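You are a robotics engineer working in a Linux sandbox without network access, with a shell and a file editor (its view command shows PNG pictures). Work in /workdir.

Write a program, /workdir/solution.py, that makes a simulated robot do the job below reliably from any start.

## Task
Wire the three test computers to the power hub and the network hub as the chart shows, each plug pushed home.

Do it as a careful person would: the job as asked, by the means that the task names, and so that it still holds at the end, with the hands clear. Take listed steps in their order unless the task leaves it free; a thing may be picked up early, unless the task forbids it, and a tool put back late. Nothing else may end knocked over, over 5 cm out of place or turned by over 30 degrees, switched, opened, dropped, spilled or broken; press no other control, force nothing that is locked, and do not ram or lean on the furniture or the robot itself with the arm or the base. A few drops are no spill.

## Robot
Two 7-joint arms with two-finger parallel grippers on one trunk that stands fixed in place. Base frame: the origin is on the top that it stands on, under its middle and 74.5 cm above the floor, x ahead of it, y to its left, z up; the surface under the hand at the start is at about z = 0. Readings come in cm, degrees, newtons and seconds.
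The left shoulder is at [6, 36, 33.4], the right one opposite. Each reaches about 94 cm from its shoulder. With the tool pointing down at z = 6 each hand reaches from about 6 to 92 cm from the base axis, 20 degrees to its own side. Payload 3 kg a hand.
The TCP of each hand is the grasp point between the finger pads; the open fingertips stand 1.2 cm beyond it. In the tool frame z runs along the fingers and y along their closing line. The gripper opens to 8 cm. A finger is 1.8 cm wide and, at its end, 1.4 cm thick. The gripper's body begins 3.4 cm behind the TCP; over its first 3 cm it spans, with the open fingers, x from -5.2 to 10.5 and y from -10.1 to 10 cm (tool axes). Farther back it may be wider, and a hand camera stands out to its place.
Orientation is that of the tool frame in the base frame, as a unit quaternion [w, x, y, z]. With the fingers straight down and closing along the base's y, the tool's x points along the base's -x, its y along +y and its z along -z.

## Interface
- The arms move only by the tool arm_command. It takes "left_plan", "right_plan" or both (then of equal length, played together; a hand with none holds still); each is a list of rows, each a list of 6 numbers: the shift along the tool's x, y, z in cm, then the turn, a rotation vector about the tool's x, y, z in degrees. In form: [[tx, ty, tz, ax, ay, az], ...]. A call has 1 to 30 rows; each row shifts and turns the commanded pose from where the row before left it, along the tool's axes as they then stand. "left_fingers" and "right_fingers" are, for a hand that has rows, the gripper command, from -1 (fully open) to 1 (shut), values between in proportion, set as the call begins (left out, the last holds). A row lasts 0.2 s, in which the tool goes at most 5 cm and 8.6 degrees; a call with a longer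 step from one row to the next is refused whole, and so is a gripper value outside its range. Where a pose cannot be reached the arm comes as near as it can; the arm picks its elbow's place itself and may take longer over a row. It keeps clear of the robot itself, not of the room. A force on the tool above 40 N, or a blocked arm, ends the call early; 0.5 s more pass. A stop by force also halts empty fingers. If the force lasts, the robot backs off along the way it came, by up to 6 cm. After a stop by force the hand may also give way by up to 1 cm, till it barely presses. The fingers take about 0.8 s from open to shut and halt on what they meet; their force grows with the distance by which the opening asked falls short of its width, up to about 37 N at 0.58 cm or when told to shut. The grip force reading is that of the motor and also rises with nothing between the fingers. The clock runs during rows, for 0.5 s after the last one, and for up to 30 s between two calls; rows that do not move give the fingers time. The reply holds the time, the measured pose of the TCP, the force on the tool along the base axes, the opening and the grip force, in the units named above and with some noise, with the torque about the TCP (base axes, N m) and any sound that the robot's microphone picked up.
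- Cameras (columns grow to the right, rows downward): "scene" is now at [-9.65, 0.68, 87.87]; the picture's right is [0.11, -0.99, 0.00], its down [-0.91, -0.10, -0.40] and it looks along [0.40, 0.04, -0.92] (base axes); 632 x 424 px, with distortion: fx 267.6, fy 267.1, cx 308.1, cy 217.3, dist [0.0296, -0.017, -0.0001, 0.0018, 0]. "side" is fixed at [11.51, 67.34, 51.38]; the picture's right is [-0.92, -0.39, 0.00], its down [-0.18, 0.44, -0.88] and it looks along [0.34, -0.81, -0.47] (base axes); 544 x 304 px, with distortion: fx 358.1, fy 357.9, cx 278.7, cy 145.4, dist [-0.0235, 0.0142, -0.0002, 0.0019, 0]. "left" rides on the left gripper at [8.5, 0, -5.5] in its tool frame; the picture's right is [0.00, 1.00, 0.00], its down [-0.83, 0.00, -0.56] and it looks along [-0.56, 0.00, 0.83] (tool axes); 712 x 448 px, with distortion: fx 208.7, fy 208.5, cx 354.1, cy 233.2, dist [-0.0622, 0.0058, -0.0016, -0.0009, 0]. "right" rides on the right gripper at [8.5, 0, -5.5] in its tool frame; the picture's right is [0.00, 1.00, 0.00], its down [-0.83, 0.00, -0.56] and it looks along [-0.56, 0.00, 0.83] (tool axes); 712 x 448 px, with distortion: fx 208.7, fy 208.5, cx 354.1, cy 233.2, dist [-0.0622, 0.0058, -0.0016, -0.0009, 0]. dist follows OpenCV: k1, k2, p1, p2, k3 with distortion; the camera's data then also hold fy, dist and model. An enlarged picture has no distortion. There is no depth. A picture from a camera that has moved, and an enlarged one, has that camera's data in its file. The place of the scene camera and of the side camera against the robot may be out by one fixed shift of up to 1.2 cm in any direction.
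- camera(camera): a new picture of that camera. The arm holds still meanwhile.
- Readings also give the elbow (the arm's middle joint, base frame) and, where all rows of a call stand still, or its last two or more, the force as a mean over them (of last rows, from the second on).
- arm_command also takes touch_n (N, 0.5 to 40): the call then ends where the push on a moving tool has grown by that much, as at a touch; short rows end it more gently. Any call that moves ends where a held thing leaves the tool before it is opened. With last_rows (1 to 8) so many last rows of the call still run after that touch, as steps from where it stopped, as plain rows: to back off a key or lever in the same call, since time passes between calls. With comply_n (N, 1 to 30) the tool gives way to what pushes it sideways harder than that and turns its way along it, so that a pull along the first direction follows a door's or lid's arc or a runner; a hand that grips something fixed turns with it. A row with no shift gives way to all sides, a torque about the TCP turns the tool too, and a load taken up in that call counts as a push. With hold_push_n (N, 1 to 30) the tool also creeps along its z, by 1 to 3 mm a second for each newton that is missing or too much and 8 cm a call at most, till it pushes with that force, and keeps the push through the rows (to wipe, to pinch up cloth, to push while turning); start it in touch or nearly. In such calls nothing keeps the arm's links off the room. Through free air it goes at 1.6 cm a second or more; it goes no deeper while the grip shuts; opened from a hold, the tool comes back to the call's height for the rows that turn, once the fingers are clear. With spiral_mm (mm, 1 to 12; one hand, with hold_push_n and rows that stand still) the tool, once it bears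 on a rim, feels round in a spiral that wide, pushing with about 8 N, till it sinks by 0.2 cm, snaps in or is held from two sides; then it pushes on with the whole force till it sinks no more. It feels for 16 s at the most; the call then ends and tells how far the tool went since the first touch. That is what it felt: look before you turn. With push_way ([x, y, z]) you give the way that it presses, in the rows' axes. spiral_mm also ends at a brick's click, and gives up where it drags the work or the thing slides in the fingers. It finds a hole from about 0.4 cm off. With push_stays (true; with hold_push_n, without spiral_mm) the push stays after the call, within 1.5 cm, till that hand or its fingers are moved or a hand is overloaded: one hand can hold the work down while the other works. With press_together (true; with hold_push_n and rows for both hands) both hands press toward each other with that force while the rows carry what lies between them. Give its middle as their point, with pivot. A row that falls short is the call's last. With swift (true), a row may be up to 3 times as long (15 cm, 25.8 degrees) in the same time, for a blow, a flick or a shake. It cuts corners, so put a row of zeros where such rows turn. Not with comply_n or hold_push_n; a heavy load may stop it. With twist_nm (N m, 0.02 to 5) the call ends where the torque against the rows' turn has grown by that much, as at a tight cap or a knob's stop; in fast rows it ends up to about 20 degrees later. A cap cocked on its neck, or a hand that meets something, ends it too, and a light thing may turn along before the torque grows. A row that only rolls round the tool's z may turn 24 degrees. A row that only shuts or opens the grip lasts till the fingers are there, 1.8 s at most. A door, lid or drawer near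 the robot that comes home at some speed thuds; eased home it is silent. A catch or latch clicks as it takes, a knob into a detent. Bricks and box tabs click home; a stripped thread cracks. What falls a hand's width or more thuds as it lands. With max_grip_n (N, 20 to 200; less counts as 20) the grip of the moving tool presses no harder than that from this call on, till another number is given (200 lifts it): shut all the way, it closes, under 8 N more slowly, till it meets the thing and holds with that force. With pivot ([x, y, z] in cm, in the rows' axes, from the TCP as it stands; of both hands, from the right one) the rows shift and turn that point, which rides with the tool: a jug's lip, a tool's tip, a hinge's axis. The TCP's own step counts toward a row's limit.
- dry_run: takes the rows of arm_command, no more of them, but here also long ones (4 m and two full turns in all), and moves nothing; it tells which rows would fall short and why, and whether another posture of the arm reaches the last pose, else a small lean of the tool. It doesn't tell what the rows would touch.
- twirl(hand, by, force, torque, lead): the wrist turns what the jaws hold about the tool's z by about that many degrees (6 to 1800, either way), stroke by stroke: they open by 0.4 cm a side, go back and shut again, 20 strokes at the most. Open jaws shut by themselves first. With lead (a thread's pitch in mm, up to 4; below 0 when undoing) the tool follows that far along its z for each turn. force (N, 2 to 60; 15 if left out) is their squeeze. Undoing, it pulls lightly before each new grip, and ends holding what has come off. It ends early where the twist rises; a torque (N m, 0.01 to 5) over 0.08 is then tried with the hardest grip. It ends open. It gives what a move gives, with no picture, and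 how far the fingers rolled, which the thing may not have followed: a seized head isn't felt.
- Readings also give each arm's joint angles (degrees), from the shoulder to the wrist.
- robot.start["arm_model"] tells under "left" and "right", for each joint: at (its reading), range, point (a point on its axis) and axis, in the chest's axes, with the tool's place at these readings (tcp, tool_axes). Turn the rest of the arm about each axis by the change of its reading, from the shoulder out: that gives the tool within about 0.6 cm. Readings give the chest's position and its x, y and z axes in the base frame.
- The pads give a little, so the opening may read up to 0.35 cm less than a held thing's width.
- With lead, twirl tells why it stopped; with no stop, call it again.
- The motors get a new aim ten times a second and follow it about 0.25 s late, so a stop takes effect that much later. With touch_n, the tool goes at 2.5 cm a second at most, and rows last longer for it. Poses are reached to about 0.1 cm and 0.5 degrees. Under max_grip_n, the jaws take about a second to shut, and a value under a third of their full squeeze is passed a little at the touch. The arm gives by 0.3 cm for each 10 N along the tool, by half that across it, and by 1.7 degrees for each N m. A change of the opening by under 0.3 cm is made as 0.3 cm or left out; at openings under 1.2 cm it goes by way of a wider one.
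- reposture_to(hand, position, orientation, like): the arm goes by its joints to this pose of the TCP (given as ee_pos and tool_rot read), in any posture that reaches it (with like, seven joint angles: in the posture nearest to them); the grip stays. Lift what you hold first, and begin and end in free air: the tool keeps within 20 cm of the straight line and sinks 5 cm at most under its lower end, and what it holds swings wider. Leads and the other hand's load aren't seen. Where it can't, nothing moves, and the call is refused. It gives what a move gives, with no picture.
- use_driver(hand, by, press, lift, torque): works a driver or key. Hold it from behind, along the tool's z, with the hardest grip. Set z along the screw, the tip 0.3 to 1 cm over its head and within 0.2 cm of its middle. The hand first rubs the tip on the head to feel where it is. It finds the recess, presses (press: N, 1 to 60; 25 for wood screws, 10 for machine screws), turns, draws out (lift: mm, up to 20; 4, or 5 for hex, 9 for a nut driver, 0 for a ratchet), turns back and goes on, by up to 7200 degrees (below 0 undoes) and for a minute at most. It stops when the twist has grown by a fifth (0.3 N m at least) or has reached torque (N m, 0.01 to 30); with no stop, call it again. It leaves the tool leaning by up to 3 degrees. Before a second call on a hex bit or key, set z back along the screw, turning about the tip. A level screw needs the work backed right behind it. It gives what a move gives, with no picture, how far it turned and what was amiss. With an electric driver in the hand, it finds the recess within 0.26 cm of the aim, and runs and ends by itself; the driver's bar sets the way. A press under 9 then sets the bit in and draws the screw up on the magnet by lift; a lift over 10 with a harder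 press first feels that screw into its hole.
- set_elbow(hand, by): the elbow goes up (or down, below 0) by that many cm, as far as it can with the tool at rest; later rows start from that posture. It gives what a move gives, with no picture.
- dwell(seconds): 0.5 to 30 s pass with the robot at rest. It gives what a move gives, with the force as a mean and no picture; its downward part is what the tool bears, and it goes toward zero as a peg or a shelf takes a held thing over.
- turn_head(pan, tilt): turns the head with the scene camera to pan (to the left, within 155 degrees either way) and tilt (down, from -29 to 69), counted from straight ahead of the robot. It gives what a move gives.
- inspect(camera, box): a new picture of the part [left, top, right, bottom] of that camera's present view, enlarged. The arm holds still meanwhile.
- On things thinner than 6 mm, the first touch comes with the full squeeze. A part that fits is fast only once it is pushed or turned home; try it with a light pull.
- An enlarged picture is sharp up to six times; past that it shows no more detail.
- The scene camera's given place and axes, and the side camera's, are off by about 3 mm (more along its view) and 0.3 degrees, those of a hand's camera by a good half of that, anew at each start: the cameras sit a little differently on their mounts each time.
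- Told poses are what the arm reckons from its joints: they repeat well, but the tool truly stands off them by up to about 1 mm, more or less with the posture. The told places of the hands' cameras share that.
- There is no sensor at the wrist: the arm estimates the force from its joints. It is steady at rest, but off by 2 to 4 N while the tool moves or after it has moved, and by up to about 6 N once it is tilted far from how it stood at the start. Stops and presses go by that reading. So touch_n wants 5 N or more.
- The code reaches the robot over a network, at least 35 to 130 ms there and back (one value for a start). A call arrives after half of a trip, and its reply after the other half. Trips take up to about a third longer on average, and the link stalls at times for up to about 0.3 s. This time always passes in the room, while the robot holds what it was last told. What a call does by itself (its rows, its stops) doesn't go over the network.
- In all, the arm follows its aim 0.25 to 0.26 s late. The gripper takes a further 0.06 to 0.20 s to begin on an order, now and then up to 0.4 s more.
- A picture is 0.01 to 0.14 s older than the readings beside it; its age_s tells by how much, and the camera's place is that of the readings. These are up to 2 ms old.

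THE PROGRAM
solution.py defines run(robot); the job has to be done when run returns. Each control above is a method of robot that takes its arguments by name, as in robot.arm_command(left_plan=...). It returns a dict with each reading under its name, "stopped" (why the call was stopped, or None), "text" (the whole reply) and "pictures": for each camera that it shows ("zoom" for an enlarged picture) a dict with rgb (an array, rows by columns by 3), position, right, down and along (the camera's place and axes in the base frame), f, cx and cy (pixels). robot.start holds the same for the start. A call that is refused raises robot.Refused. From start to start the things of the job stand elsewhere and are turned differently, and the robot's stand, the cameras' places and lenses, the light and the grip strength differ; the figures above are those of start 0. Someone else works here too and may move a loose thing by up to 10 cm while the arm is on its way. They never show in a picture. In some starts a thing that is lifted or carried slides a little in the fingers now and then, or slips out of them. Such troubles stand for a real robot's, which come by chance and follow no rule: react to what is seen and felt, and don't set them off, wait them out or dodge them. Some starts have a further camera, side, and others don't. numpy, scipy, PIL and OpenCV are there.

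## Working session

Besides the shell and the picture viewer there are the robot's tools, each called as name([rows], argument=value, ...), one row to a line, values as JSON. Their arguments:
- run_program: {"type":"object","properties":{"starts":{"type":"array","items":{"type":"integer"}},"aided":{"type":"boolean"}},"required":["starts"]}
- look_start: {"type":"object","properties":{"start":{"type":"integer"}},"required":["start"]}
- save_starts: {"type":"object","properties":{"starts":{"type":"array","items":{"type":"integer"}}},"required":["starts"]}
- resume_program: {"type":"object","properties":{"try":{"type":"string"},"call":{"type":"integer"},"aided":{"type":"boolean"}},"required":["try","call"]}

Start 0 reads:
t: 0.0
left_ee_pos: [54.1, 14.4, 32.2]
left_tool_rot: [0.0, 0.0, 1.0, 0.0]
left_wrist_force: [0.0, 0.0, 0.0]
left_ft_torque: [0.0, 0.0, 0.0]
left_grip_width: 8.01
left_finger_force: 0.1
left_joint angles: [19.0, -2.9, 5.1, 123.5, 0.3, 59.4, 24.0]
left_elbow: [12.01, 33.1, 65.4]
right_ee_pos: [49.7, -23.68, 34.55]
right_tool_rot: [0.002, 0.001, 1.0, 0.001]
right_wrist_force: [0.0, 0.0, 0.0]
right_ft_torque: [0.0, 0.0, 0.0]
right_grip_width: 8.01
right_finger_force: 0.0
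right_joint angles: [7.3, -17.0, 7.9, 134.9, 2.6, 61.7, 13.8]
right_elbow: [4.47, -34.98, 66.0]
chest position: [-0.0, -0.0, 33.38]
chest axes: [[1.0, 0.0, 0.0], [0.0, 1.0, 0.0], [0.0, 0.0, 1.0]]
head pan, tilt: [6.1, 66.3]
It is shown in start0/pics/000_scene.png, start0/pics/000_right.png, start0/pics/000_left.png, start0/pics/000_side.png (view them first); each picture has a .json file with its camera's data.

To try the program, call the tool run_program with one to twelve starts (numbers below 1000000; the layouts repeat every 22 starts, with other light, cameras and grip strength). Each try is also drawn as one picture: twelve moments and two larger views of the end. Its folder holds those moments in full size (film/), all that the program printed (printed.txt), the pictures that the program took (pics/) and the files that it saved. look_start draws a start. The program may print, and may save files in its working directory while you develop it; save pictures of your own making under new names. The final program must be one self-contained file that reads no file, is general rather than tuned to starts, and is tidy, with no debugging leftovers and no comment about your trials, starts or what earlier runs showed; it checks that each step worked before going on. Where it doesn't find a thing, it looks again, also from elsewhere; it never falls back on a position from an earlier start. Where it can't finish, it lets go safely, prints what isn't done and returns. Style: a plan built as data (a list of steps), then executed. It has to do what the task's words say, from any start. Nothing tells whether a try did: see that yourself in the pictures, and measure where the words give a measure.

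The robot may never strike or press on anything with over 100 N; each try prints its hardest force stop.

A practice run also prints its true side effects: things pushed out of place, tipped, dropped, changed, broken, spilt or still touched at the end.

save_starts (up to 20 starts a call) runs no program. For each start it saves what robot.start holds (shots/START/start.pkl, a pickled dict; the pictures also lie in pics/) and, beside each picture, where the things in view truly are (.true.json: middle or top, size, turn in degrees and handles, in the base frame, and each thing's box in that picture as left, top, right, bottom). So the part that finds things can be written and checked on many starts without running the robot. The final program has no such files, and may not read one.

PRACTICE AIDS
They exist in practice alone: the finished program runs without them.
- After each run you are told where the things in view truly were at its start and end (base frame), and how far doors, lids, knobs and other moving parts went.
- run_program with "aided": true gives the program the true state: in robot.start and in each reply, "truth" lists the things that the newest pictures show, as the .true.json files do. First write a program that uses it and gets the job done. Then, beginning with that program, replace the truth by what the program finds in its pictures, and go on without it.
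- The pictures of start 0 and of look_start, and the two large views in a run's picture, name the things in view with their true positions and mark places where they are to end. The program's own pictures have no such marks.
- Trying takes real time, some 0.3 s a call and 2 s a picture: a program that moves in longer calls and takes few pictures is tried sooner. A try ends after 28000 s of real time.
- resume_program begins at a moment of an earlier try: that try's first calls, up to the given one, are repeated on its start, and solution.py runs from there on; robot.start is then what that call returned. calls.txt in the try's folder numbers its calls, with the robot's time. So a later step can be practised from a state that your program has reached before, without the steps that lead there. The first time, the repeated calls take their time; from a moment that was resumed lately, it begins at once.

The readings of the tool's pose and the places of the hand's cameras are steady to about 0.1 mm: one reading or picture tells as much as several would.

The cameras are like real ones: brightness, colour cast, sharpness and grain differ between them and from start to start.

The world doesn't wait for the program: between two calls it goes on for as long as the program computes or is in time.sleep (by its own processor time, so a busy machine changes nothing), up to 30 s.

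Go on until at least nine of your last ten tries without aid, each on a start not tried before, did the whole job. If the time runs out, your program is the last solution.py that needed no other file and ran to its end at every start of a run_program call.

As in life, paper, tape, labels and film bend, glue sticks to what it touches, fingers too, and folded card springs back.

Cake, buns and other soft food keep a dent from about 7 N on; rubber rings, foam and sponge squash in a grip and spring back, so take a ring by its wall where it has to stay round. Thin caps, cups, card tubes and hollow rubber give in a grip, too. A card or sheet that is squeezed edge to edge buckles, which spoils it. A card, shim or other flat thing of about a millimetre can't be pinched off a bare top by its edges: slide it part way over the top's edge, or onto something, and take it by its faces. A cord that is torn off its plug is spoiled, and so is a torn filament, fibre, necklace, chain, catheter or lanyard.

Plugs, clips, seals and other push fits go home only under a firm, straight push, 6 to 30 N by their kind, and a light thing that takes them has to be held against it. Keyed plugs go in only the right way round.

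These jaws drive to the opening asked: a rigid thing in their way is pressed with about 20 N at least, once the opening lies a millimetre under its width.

```bash
cd /workdir; ls -laR . | head -50; cat start0/pics/*.json; nproc; free -g; python3 -c "import cv2, scipy, numpy; print(cv2.__version__, scipy.__version__, numpy.__version__)"; pip list 2>/dev/null
```

```text
.:
total 16
drwxr-xr-x  4 agent agent 4096 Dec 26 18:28 .
drwxr-xr-x 22 root  root  4096 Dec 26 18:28 ..
drwxr-xr-x  2 agent agent 4096 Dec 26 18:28 pics
drwxr-xr-x  3 agent agent 4096 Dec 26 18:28 start0

./pics:
total 8
drwxr-xr-x 2 agent agent 4096 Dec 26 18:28 .
drwxr-xr-x 4 agent agent 4096 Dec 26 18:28 ..

./start0:
total 12
drwxr-xr-x 3 agent agent 4096 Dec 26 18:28 .
drwxr-xr-x 4 agent agent 4096 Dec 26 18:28 ..
drwxr-xr-x 2 agent agent 4096 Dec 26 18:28 pics

./start0/pics:
total 1504
drwxr-xr-x 2 agent agent   4096 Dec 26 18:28 .
drwxr-xr-x 3 agent agent   4096 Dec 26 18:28 ..
-rw-r--r-- 1 agent agent    272 Jan  1  1970 000_left.json
-rw-r--r-- 1 agent agent 448605 Jan  1  1970 000_left.png
-rw-r--r-- 1 agent agent    272 Jan  1  1970 000_right.json
-rw-r--r-- 1 agent agent 463748 Jan  1  1970 000_right.png
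-rw-r--r-- 1 agent agent    272 Jan  1  1970 000_scene.json
-rw-r--r-- 1 agent agent 330362 Jan  1  1970 000_scene.png
-rw-r--r-- 1 agent agent    272 Jan  1  1970 000_side.json
-rw-r--r-- 1 agent agent 262257 Jan  1  1970 000_side.png
{"position": [45.57, 14.46, 37.7], "right": [-0.0002, 1.0, 0.0016], "down": [0.8267, -0.0007, 0.5626], "along": [0.5626, 0.0014, -0.8267], "f": 208.7, "cx": 354.1, "cy": 233.2, "fy": 208.5, "dist": [-0.0622, 0.0058, -0.0016, -0.0009, 0], "model": "radial", "age_s": 0.041}{"position": [41.21, -23.63, 40.05], "right": [0.0021, 1.0, 0.0025], "down": [0.8247, -0.0032, 0.5655], "along": [0.5655, 0.0009, -0.8247], "f": 208.7, "cx": 354.1, "cy": 233.2, "fy": 208.5, "dist": [-0.0622, 0.0058, -0.0016, -0.0009, 0], "model": "radial", "age_s": 0.03}{"position": [-9.65, 0.68, 87.87], "right": [0.1068, -0.9943, 0.0], "down": [-0.9106, -0.0978, -0.4016], "along": [0.3993, 0.0429, -0.9158], "f": 267.6, "cx": 308.1, "cy": 217.3, "fy": 267.1, "dist": [0.0296, -0.017, -0.0001, 0.0018, 0], "model": "radial", "age_s": 0.038}{"position": [11.51, 67.34, 51.38], "right": [-0.9222, -0.3867, 0.0], "down": [-0.1837, 0.438, -0.88], "along": [0.3403, -0.8116, -0.4749], "f": 358.1, "cx": 278.7, "cy": 145.4, "fy": 357.9, "dist": [-0.0235, 0.0142, -0.0002, 0.0019, 0], "model": "radial", "age_s": 0.038}2
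               total        used        free      shared  buff/cache   available
Mem:               3           0           3           0           0           3
Swap:              0           0           0
4.12.0 1.16.1 2.3.5
```

View /workdir/start0/pics/000_scene.png

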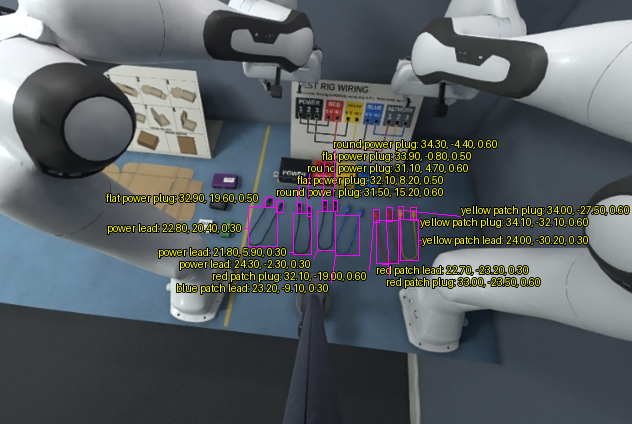

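View /workdir/start0/pics/000_right.png

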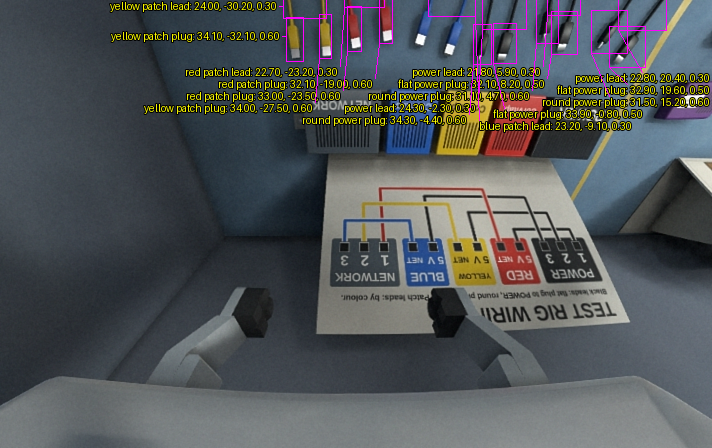

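View /workdir/start0/pics/000_left.png

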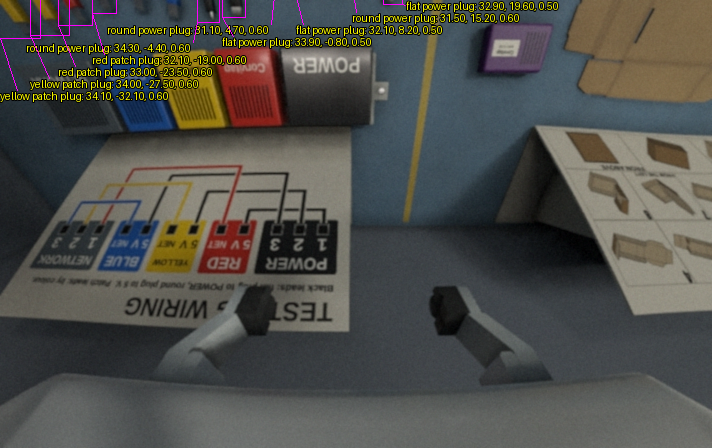

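View /workdir/start0/pics/000_side.png

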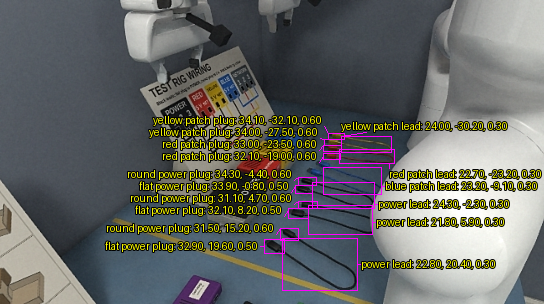

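save_starts(starts=[0,1,2,3,4,5,6,7,8,9,10,11,12,13,14,15,16,17,18,19])

```text
shots/0: start.pkl, pics/000_scene.true.json, pics/000_right.true.json, pics/000_left.true.json, pics/000_side.true.json
shots/1: start.pkl, pics/000_scene.true.json, pics/000_right.true.json, pics/000_left.true.json, pics/000_side.true.json
shots/2: start.pkl, pics/000_scene.true.json, pics/000_right.true.json, pics/000_left.true.json, pics/000_side.true.json
shots/3: start.pkl, pics/000_scene.true.json, pics/000_right.true.json, pics/000_left.true.json, pics/000_side.true.json
shots/4: start.pkl, pics/000_scene.true.json, pics/000_right.true.json, pics/000_left.true.json, pics/000_side.true.json
shots/5: start.pkl, pics/000_scene.true.json, pics/000_right.true.json, pics/000_left.true.json, pics/000_side.true.json
shots/6: start.pkl, pics/000_scene.true.json, pics/000_right.true.json, pics/000_left.true.json, pics/000_side.true.json
shots/7: start.pkl, pics/000_scene.true.json, pics/000_right.true.json, pics/000_left.true.json, pics/000_side.true.json
shots/8: start.pkl, pics/000_scene.true.json, pics/000_right.true.json, pics/000_left.true.json, pics/000_side.true.json
shots/9: start.pkl, pics/000_scene.true.json, pics/000_right.true.json, pics/000_left.true.json, pics/000_side.true.json
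shots/10: start.pkl, pics/000_scene.true.json, pics/000_right.true.json, pics/000_left.true.json, pics/000_side.true.json
shots/11: start.pkl, pics/000_scene.true.json, pics/000_right.true.json, pics/000_left.true.json, pics/000_side.true.json
shots/12: start.pkl, pics/000_scene.true.json, pics/000_right.true.json, pics/000_left.true.json, pics/000_side.true.json
shots/13: start.pkl, pics/000_scene.true.json, pics/000_right.true.json, pics/000_left.true.json, pics/000_side.true.json
shots/14: start.pkl, pics/000_scene.true.json, pics/000_right.true.json, pics/000_left.true.json, pics/000_side.true.json
shots/15: start.pkl, pics/000_scene.true.json, pics/000_right.true.json, pics/000_left.true.json, pics/000_side.true.json
shots/16: start.pkl, pics/000_scene.true.json, pics/000_right.true.json, pics/000_left.true.json, pics/000_side.true.json
shots/17: start.pkl, pics/000_scene.true.json, pics/000_right.true.json, pics/000_left.true.json, pics/000_side.true.json
shots/18: start.pkl, pics/000_scene.true.json, pics/000_right.true.json, pics/000_left.true.json, pics/000_side.true.json
shots/19: start.pkl, pics/000_scene.true.json, pics/000_right.true.json, pics/000_left.true.json, pics/000_side.true.json
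```

save_starts(starts=[20,21,22,23,24,25])

```text
shots/20: start.pkl, pics/000_scene.true.json, pics/000_right.true.json, pics/000_left.true.json, pics/000_side.true.json
shots/21: start.pkl, pics/000_scene.true.json, pics/000_right.true.json, pics/000_left.true.json, pics/000_side.true.json
shots/22: start.pkl, pics/000_scene.true.json, pics/000_right.true.json, pics/000_left.true.json, pics/000_side.true.json
shots/23: start.pkl, pics/000_scene.true.json, pics/000_right.true.json, pics/000_left.true.json, pics/000_side.true.json
shots/24: start.pkl, pics/000_scene.true.json, pics/000_right.true.json, pics/000_left.true.json, pics/000_side.true.json
shots/25: start.pkl, pics/000_scene.true.json, pics/000_right.true.json, pics/000_left.true.json, pics/000_side.true.json
```

```bash
cd /workdir; ls -R shots/0; cat shots/0/pics/000_scene.true.json; python3 -c "
import pickle
s=pickle.load(open('shots/0/start.pkl','rb'))
for k,v in s.items():
    if k=='pictures':
        for c,p in v.items(): print(c,{a:(b if a!='rgb' else b.shape) for a,b in p.items()})
    else: print(k,repr(v))
"
```

```text
shots/0:
pics
start.pkl

shots/0/pics:
000_left.json
000_left.png
000_left.true.json
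000_right.json
000_right.png
000_right.true.json
000_scene.json
000_scene.png
000_scene.true.json
000_side.json
000_side.png
000_side.true.json
{"time_s": 0.0, "things": [{"name": "power lead", "centre": [22.8, 20.4, 0.3], "corners": [[16.8, 20.7, 0.2], [29.5, 15.8, 0.6], [30.9, 20.2, 0.5], [17.8, 24.0, 0.2]], "top_z": 0.6, "box": [248, 207, 277, 246]}, {"name": "flat power plug", "centre": [32.9, 19.6, 0.5], "size": [1.6, 0.9, 4.5], "yaw": -108.0, "tilt": 90, "foot_top_z": [0.0, 0.9], "box": [265, 197, 273, 207]}, {"name": "round power plug", "centre": [31.5, 15.2, 0.6], "size": [1.1, 1.1, 4.6], "yaw": -108.0, "tilt": 90, "foot_top_z": [0.0, 1.1], "box": [276, 201, 283, 212]}, {"name": "power lead", "centre": [21.8, 5.9, 0.3], "corners": [[15.6, 7.4, 0.2], [16.0, 4.2, 0.2], [29.1, 4.3, 0.6], [30.0, 8.0, 0.5]], "top_z": 0.6, "box": [293, 213, 311, 254]}, {"name": "flat power plug", "centre": [32.1, 8.2, 0.5], "size": [1.6, 0.9, 4.5], "yaw": -85.0, "tilt": 90, "foot_top_z": [0.0, 0.9], "box": [297, 202, 301, 213]}, {"name": "round power plug", "centre": [31.1, 4.7, 0.6], "size": [1.1, 1.1, 4.6], "yaw": -81.0, "tilt": 90, "foot_top_z": [0.0, 1.1], "box": [307, 206, 311, 216]}, {"name": "power lead", "centre": [24.3, -2.3, 0.3], "corners": [[18.2, -0.4, 0.2], [18.6, -3.8, 0.2], [32.2, -4.3, 0.6], [31.9, -0.8, 0.5]], "top_z": 0.6, "box": [317, 211, 335, 250]}, {"name": "flat power plug", "centre": [33.9, -0.8, 0.5], "size": [1.6, 0.9, 4.5], "yaw": -91.0, "tilt": 90, "foot_top_z": [0.0, 0.9], "box": [322, 200, 327, 211]}, {"name": "round power plug", "centre": [34.3, -4.4, 0.6], "size": [1.1, 1.1, 4.6], "yaw": -91.0, "tilt": 90, "foot_top_z": [0.0, 1.1], "box": [333, 200, 337, 211]}, {"name": "red patch lead", "centre": [22.7, -23.2, 0.3], "corners": [[15.9, -23.3, 0.2], [16.7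, -26.1, 0.2], [30.8, -23.9, 0.6], [29.9, -19.4, 0.6]], "top_z": 0.6, "box": [376, 220, 398, 263]}, {"name": "red patch plug", "centre": [32.1, -19.0, 0.6], "size": [1.4, 1.2, 4.9], "yaw": -79.0, "tilt": 90, "foot_top_z": [0.0, 1.2], "box": [373, 209, 379, 222]}, {"name": "red patch plug", "centre": [33.0, -23.5, 0.6], "size": [1.4, 1.2, 4.9], "yaw": -79.0, "tilt": 90, "foot_top_z": [0.0, 1.2], "box": [386, 207, 392, 221]}, {"name": "yellow patch lead", "centre": [24.0, -30.2, 0.3], "corners": [[18.0, -28.7, 0.2], [18.3, -32.1, 0.2], [31.9, -32.2, 0.6], [31.7, -27.6, 0.6]], "top_z": 0.6, "box": [400, 219, 418, 260]}, {"name": "yellow patch plug", "centre": [34.0, -27.5, 0.6], "size": [1.4, 1.2, 4.9], "yaw": -88.0, "tilt": 90, "foot_top_z": [0.0, 1.2], "box": [398, 206, 403, 219]}, {"name": "yellow patch plug", "centre": [34.1, -32.1, 0.6], "size": [1.4, 1.2, 4.9], "yaw": -88.0, "tilt": 90, "foot_top_z": [0.0, 1.2], "box": [410, 207, 416, 220]}, {"name": "blue patch lead", "centre": [23.2, -9.1, 0.3], "corners": [[16.9, -9.2, 0.2], [30.3, -13.0, 0.6], [31.3, -8.5, 0.6], [17.4, -6.4, 0.2]], "top_z": 0.6, "box": [335, 215, 359, 255]}]}stopped None
text 't: 0.0\nleft_ee_pos: [54.1, 14.4, 32.2]\nleft_tool_rot: [0.0, 0.0, 1.0, 0.0]\nleft_wrist_force: [0.0, 0.0, 0.0]\nleft_ft_torque: [0.0, 0.0, 0.0]\nleft_grip_width: 8.01\nleft_finger_force: 0.1\nleft_joint angles: [19.0, -2.9, 5.1, 123.5, 0.3, 59.4, 24.0]\nleft_elbow: [12.01, 33.1, 65.4]\nright_ee_pos: [49.7, -23.68, 34.55]\nright_tool_rot: [0.002, 0.001, 1.0, 0.001]\nright_wrist_force: [0.0, 0.0, 0.0]\nright_ft_torque: [0.0, 0.0, 0.0]\nright_grip_width: 8.01\nright_finger_force: 0.0\nright_joint angles: [7.3, -17.0, 7.9, 134.9, 2.6, 61.7, 13.8]\nright_elbow: [4.47, -34.98, 66.0]\nchest position: [-0.0, -0.0, 33.38]\nchest axes: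 [[1.0, 0.0, 0.0], [0.0, 1.0, 0.0], [0.0, 0.0, 1.0]]\nhead pan, tilt: [6.1, 66.3]'
t 0.0
left_ee_pos [54.1, 14.4, 32.2]
left_tool_rot [0.0, 0.0, 1.0, 0.0]
left_wrist_force [0.0, 0.0, 0.0]
left_ft_torque [0.0, 0.0, 0.0]
left_grip_width 8.01
left_finger_force 0.1
left_joint angles [19.0, -2.9, 5.1, 123.5, 0.3, 59.4, 24.0]
left_elbow [12.01, 33.1, 65.4]
right_ee_pos [49.7, -23.68, 34.55]
right_tool_rot [0.002, 0.001, 1.0, 0.001]
right_wrist_force [0.0, 0.0, 0.0]
right_ft_torque [0.0, 0.0, 0.0]
right_grip_width 8.01
right_finger_force 0.0
right_joint angles [7.3, -17.0, 7.9, 134.9, 2.6, 61.7, 13.8]
right_elbow [4.47, -34.98, 66.0]
chest position [-0.0, -0.0, 33.38]
chest axes [[1.0, 0.0, 0.0], [0.0, 1.0, 0.0], [0.0, 0.0, 1.0]]
head pan, tilt [6.1, 66.3]
scene {'position': array([-9.65,  0.68, 87.87]), 'right': array([ 0.1068, -0.9943,  0.    ]), 'down': array([-0.9106, -0.0978, -0.4016]), 'along': array([ 0.3993,  0.0429, -0.9158]), 'f': 267.6, 'cx': 308.1, 'cy': 217.3, 'fy': 267.1, 'dist': array([ 0.0296, -0.017 , -0.0001,  0.0018,  0.    ]), 'model': 'radial', 'age_s': 0.038, 'rgb': (424, 632, 3)}
right {'position': array([ 41.21, -23.63,  40.05]), 'right': array([0.0021, 1.    , 0.0025]), 'down': array([ 0.8247, -0.0032,  0.5655]), 'along': array([ 0.5655,  0.0009, -0.8247]), 'f': 208.7, 'cx': 354.1, 'cy': 233.2, 'fy': 208.5, 'dist': array([-0.0622,  0.0058, -0.0016, -0.0009,  0.    ]), 'model': 'radial', 'age_s': 0.03, 'rgb': (448, 712, 3)}
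left {'position': array([45.57, 14.46, 37.7 ]), 'right': array([-2.0e-04,  1.0e+00,  1.6e-03]), 'down': array([ 8.267e-01, -7.000e-04,  5.626e-01]), 'along': array([ 0.5626,  0.0014, -0.8267]), 'f': 208.7, 'cx': 354.1, 'cy': 233.2, 'fy': 208.5, 'dist': array([-0.0622,  0.0058, -0.0016, -0.0009,  0.    ]), 'model': 'radial', 'age_s': 0.041, 'rgb': (448, 712, 3)}
side {'position': array([11.51, 67.34, 51.38]), 'right': array([-0.9222, -0.3867,  0.    ]), 'down': array([-0.1837,  0.438 , -0.88  ]), 'along': array([ 0.3403, -0.8116, -0.4749]), 'f': 358.1, 'cx': 278.7, 'cy': 145.4, 'fy': 357.9, 'dist': array([-0.0235,  0.0142, -0.0002,  0.0019,  0.    ]), 'model': 'radial', 'age_s': 0.038, 'rgb': (304, 544, 3)}
arm_model {'left': {'at': [18.98, -2.86, 5.12, 123.48, 0.3, 59.37, 23.95], 'range': [[-164.0, 164.0], [-99.0, 99.0], [-164.0, 164.0], [6.0, 174.0], [-164.0, 164.0], [-33.0, 179.0], [-209.0, 119.0]], 'point': [[6.0, 36.0, 0.0], [6.0, 36.0, 0.0], [4.51, 36.51, 31.56], [12.03, 33.15, 31.97], [46.05, 18.0, 19.51], [46.05, 18.0, 19.51], [54.1, 14.42, 8.81]], 'axis': [[0.0, 0.0, -1.0], [0.3253, 0.9456, 0.0], [0.0472, -0.0162, -0.9988], [0.4082, 0.9129, 0.0045], [-0.7864, 0.3492, 0.5095], [0.4058, 0.914, 0.0], [0.0, 0.0, 1.0]], 'slides': [False, False, False, False, False, False, False], 'tcp': [54.1, 14.42, -1.19], 'tool_axes': [[-1.0, -0.0002, 0.0], [-0.0002, 1.0, 0.0], [0.0, 0.0, -1.0]]}, 'right': {'at': [7.28, -16.95, 7.93, 134.88, 2.64, 61.74, 13.76], 'range': [[-164.0, 164.0], [-99.0, 99.0], [-164.0, 164.0], [6.0, 174.0], [-164.0, 164.0], [-33.0, 179.0], [-209.0, 119.0]], 'point': [[6.0, -36.0, 0.0], [6.0, -36.0, 0.0], [-3.14, -37.17, 30.23], [4.47, -35.05, 32.61], [41.08, -25.78, 21.82], [41.08, -25.78, 21.82], [49.67, -23.7, 11.16]], 'axis': [[0.0, 0.0, 1.0], [-0.1266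, 0.9919, 0.0], [-0.2892, -0.0369, 0.9566], [-0.2563, 0.9658, -0.0402], [0.8576, 0.208, -0.4704], [-0.2355, 0.9719, 0.0004], [0.0033, 0.0012, -1.0]], 'slides': [False, False, False, False, False, False, False], 'tcp': [49.7, -23.69, 1.16], 'tool_axes': [[-1.0, 0.0024, -0.0033], [0.0024, 1.0, 0.0012], [0.0033, 0.0012, -1.0]]}}
```

```bash
cd /workdir; mkdir -p tmp; cat > tmp/mont.py <<'E'
import pickle, cv2, numpy as np
for cam in ['scene','right','left']:
  for b in range(3):
    ims=[]
    for i in range(b*9,b*9+9):
        try:
            s=pickle.load(open(f'shots/{i}/start.pkl','rb'))
            im=s['pictures'][cam]['rgb'][...,::-1]
            im=cv2.resize(im,(660,440)).copy()
            cv2.putText(im,str(i),(5,30),0,1,(0,255,255),2)
        except Exception as e:
            im=np.zeros((440,660,3),np.uint8)
        ims.append(im)
    cv2.imwrite(f'tmp/m_{cam}{b}.png',np.vstack([np.hstack(ims[r*3:r*3+3]) for r in range(3)]))
for i in range(26):
    s=pickle.load(open(f'shots/{i}/start.pkl','rb'))
    p=s['pictures']
    print(i,list(p),s['left_ee_pos'],s['right_ee_pos'],s['chest position'],s['head pan, tilt'],p['scene']['position'],p['scene']['rgb'].shape,p['scene']['f'],p['left']['rgb'].shape,p['left']['f'],p['right']['f'],p['left']['model'], s['arm_model']['left']['point'][0])
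E
python3 tmp/mont.py
```

```text
0 ['scene', 'right', 'left', 'side'] [54.1, 14.4, 32.2] [49.7, -23.68, 34.55] [-0.0, -0.0, 33.38] [6.1, 66.3] [-9.65  0.68 87.87] (424, 632, 3) 267.6 (448, 712, 3) 208.7 208.7 radial [6.0, 36.0, 0.0]
1 ['scene', 'right', 'left', 'side'] [57.72, 15.77, 27.2] [51.81, -30.84, 24.43] [-0.01, 0.01, 33.4] [-7.0, 62.9] [-9.18 -0.84 88.26] (424, 632, 3) 288.3 (448, 712, 3) 208.7 208.7 radial [6.0, 36.0, 0.0]
2 ['scene', 'right', 'left', 'side'] [52.57, 16.76, 28.68] [53.28, -34.61, 28.44] [-0.01, -0.0, 33.41] [3.6, 62.4] [-9.08  0.43 88.31] (424, 632, 3) 294.9 (448, 712, 3) 208.7 208.7 radial [6.0, 36.0, 0.0]
3 ['scene', 'right', 'left', 'side'] [58.78, 12.43, 34.35] [52.5, -26.5, 27.96] [-0.01, -0.02, 33.39] [-7.5, 60.1] [-8.82 -0.95 88.6 ] (424, 632, 3) 289.1 (448, 712, 3) 208.7 208.7 radial [6.0, 36.0, 0.0]
4 ['scene', 'right', 'left', 'side'] [55.81, 4.32, 31.0] [50.83, -33.89, 31.49] [-0.01, 0.0, 33.41] [-17.7, 59.4] [-9.   -2.23 88.69] (424, 632, 3) 273.9 (448, 712, 3) 208.7 208.7 radial [6.0, 36.0, 0.0]
5 ['scene', 'right', 'left', 'side'] [54.8, 11.3, 31.11] [52.01, -34.56, 24.9] [-0.0, 0.01, 33.4] [-21.4, 65.9] [-10.    -2.35  87.9 ] (424, 632, 3) 253.2 (448, 712, 3) 208.7 208.7 radial [6.0, 36.0, 0.0]
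6 ['scene', 'right', 'left', 'side'] [59.14, 18.25, 33.28] [46.07, -26.7, 25.09] [-0.0, 0.01, 33.41] [-15.7, 63.7] [-9.49 -1.83 88.16] (424, 632, 3) 283.8 (448, 712, 3) 208.7 208.7 radial [6.0, 36.0, 0.0]
7 ['scene', 'right', 'left', 'side'] [59.43, 8.54, 30.56] [58.33, -35.23, 31.44] [-0.01, -0.0, 33.41] [-10.1, 63.7] [-9.34 -1.18 88.17] (424, 632, 3) 254.8 (448, 712, 3) 208.7 208.7 radial [6.0, 36.0, 0.0]
8 ['scene', 'right', 'left', 'side'] [57.7, 11.11, 29.8] [47.43, -35.54, 29.02] [-0.01, -0.0, 33.41] [-2.0, 65.5] [-9.5  -0.23 87.96] (424, 632, 3) 325.0 (448, 712, 3) 208.7 208.7 radial [6.0, 36.0, 0.0]
9 ['scene', 'right', 'left', 'side'] [53.6, 4.92, 33.45] [45.83, -32.38, 30.83] [0.01, -0.0, 33.4] [-11.5, 63.1] [-9.29 -1.37 88.23] (424, 632, 3) 310.8 (448, 712, 3) 208.7 208.7 radial [6.0, 36.0, 0.0]
10 ['scene', 'right', 'left', 'side'] [51.54, 16.01, 28.28] [51.53, -38.14, 31.9] [0.0, 0.0, 33.4] [-13.0, 65.0] [-9.59 -1.48 88.01] (424, 632, 3) 299.9 (448, 712, 3) 208.7 208.7 radial [6.0, 36.0, 0.0]
11 ['scene', 'right', 'left', 'side'] [46.07, 15.25, 33.51] [54.77, -31.15, 29.3] [-0.0, 0.01, 33.39] [-8.4, 65.8] [-9.6  -0.94 87.93] (424, 632, 3) 281.2 (448, 712, 3) 208.7 208.7 radial [6.0, 36.0, 0.0]
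12 ['scene', 'right', 'left', 'side'] [55.6, -6.47, 28.81] [41.72, -44.61, 28.69] [0.01, -0.0, 33.4] [-34.4, 61.6] [-10.18  -3.99  88.41] (424, 632, 3) 256.3 (448, 712, 3) 208.7 208.7 radial [6.0, 36.0, 0.0]
13 ['scene', 'right', 'left', 'side'] [55.73, 5.11, 29.01] [50.01, -44.82, 25.52] [0.01, 0.02, 33.39] [-15.6, 58.7] [-8.84 -2.01 88.79] (424, 632, 3) 254.6 (448, 712, 3) 208.7 208.7 radial [6.0, 36.0, 0.0]
14 ['scene', 'right', 'left', 'side'] [55.21, 9.39, 25.1] [50.64, -34.01, 25.98] [0.0, -0.0, 33.41] [-6.8, 65.2] [-9.49 -0.77 87.99] (424, 632, 3) 253.3 (448, 712, 3) 208.7 208.7 radial [6.0, 36.0, 0.0]
15 ['scene', 'right', 'left', 'side'] [46.68, 13.12, 25.97] [47.85, -29.03, 27.88] [0.0, 0.02, 33.39] [-11.6, 67.1] [-9.85 -1.27 87.78] (424, 632, 3) 305.7 (448, 712, 3) 208.7 208.7 radial [6.0, 36.0, 0.0]
16 ['scene', 'right', 'left', 'side'] [55.52, -6.9, 30.59] [45.8, -46.22, 35.2] [-0.01, 0.01, 33.4] [-15.3, 59.8] [-8.97 -1.94 88.64] (424, 632, 3) 266.9 (448, 712, 3) 208.7 208.7 radial [6.0, 36.0, 0.0]
17 ['scene', 'right', 'left', 'side'] [64.42, 23.17, 33.94] [48.33, -26.29, 31.38] [-0.0, 0.01, 33.39] [-10.3, 66.4] [-9.73 -1.14 87.85] (424, 632, 3) 331.7 (448, 712, 3) 208.7 208.7 radial [6.0, 36.0, 0.0]
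18 ['scene', 'right', 'left', 'side'] [55.17, 3.97, 27.49] [38.27, -40.19, 33.63] [0.01, 0.01, 33.4] [-28.0, 65.9] [-10.31  -3.03  87.91] (424, 632, 3) 265.8 (448, 712, 3) 208.7 208.7 radial [6.0, 36.0, 0.0]
19 ['scene', 'right', 'left', 'side'] [59.33, 4.99, 30.57] [52.27, -36.38, 27.09] [0.0, 0.02, 33.41] [-6.0, 63.0] [-9.17 -0.72 88.25] (424, 632, 3) 296.3 (448, 712, 3) 208.7 208.7 radial [6.0, 36.0, 0.0]
20 ['scene', 'right', 'left', 'side'] [47.28, 10.94, 25.03] [58.21, -32.18, 28.24] [0.01, -0.0, 33.4] [-13.1, 65.3] [-9.64 -1.49 87.98] (424, 632, 3) 331.6 (448, 712, 3) 208.7 208.7 radial [6.0, 36.0, 0.0]
21 ['scene', 'right', 'left', 'side'] [55.42, 18.39, 27.25] [53.6, -26.27, 34.93] [0.01, 0.01, 33.41] [-9.5, 65.6] [-9.6  -1.07 87.94] (424, 632, 3) 258.8 (448, 712, 3) 208.7 208.7 radial [6.0, 36.0, 0.0]
22 ['scene', 'right', 'left', 'side'] [54.59, 12.44, 32.96] [51.39, -23.8, 30.65] [0.0, -0.01, 33.41] [-5.7, 64.8] [-9.43 -0.65 88.03] (424, 632, 3) 290.7 (448, 712, 3) 208.7 208.7 radial [6.0, 36.0, 0.0]
23 ['scene', 'right', 'left', 'side'] [68.2, 13.98, 30.69] [50.09, -34.84, 33.99] [-0.0, -0.0, 33.39] [-17.8, 64.3] [-9.65 -2.05 88.09] (424, 632, 3) 262.8 (448, 712, 3) 208.7 208.7 radial [6.0, 36.0, 0.0]
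24 ['scene', 'right', 'left', 'side'] [52.03, 17.73, 27.48] [51.1, -33.54, 28.72] [-0.0, 0.0, 33.38] [-10.0, 65.1] [-9.54 -1.14 88.  ] (424, 632, 3) 316.8 (448, 712, 3) 208.7 208.7 radial [6.0, 36.0, 0.0]
25 ['scene', 'right', 'left', 'side'] [54.78, 11.75, 30.07] [46.75, -30.8, 29.47] [0.01, 0.0, 33.4] [-10.4, 64.9] [-9.51 -1.2  88.02] (424, 632, 3) 272.1 (448, 712, 3) 208.7 208.7 radial [6.0, 36.0, 0.0]
```

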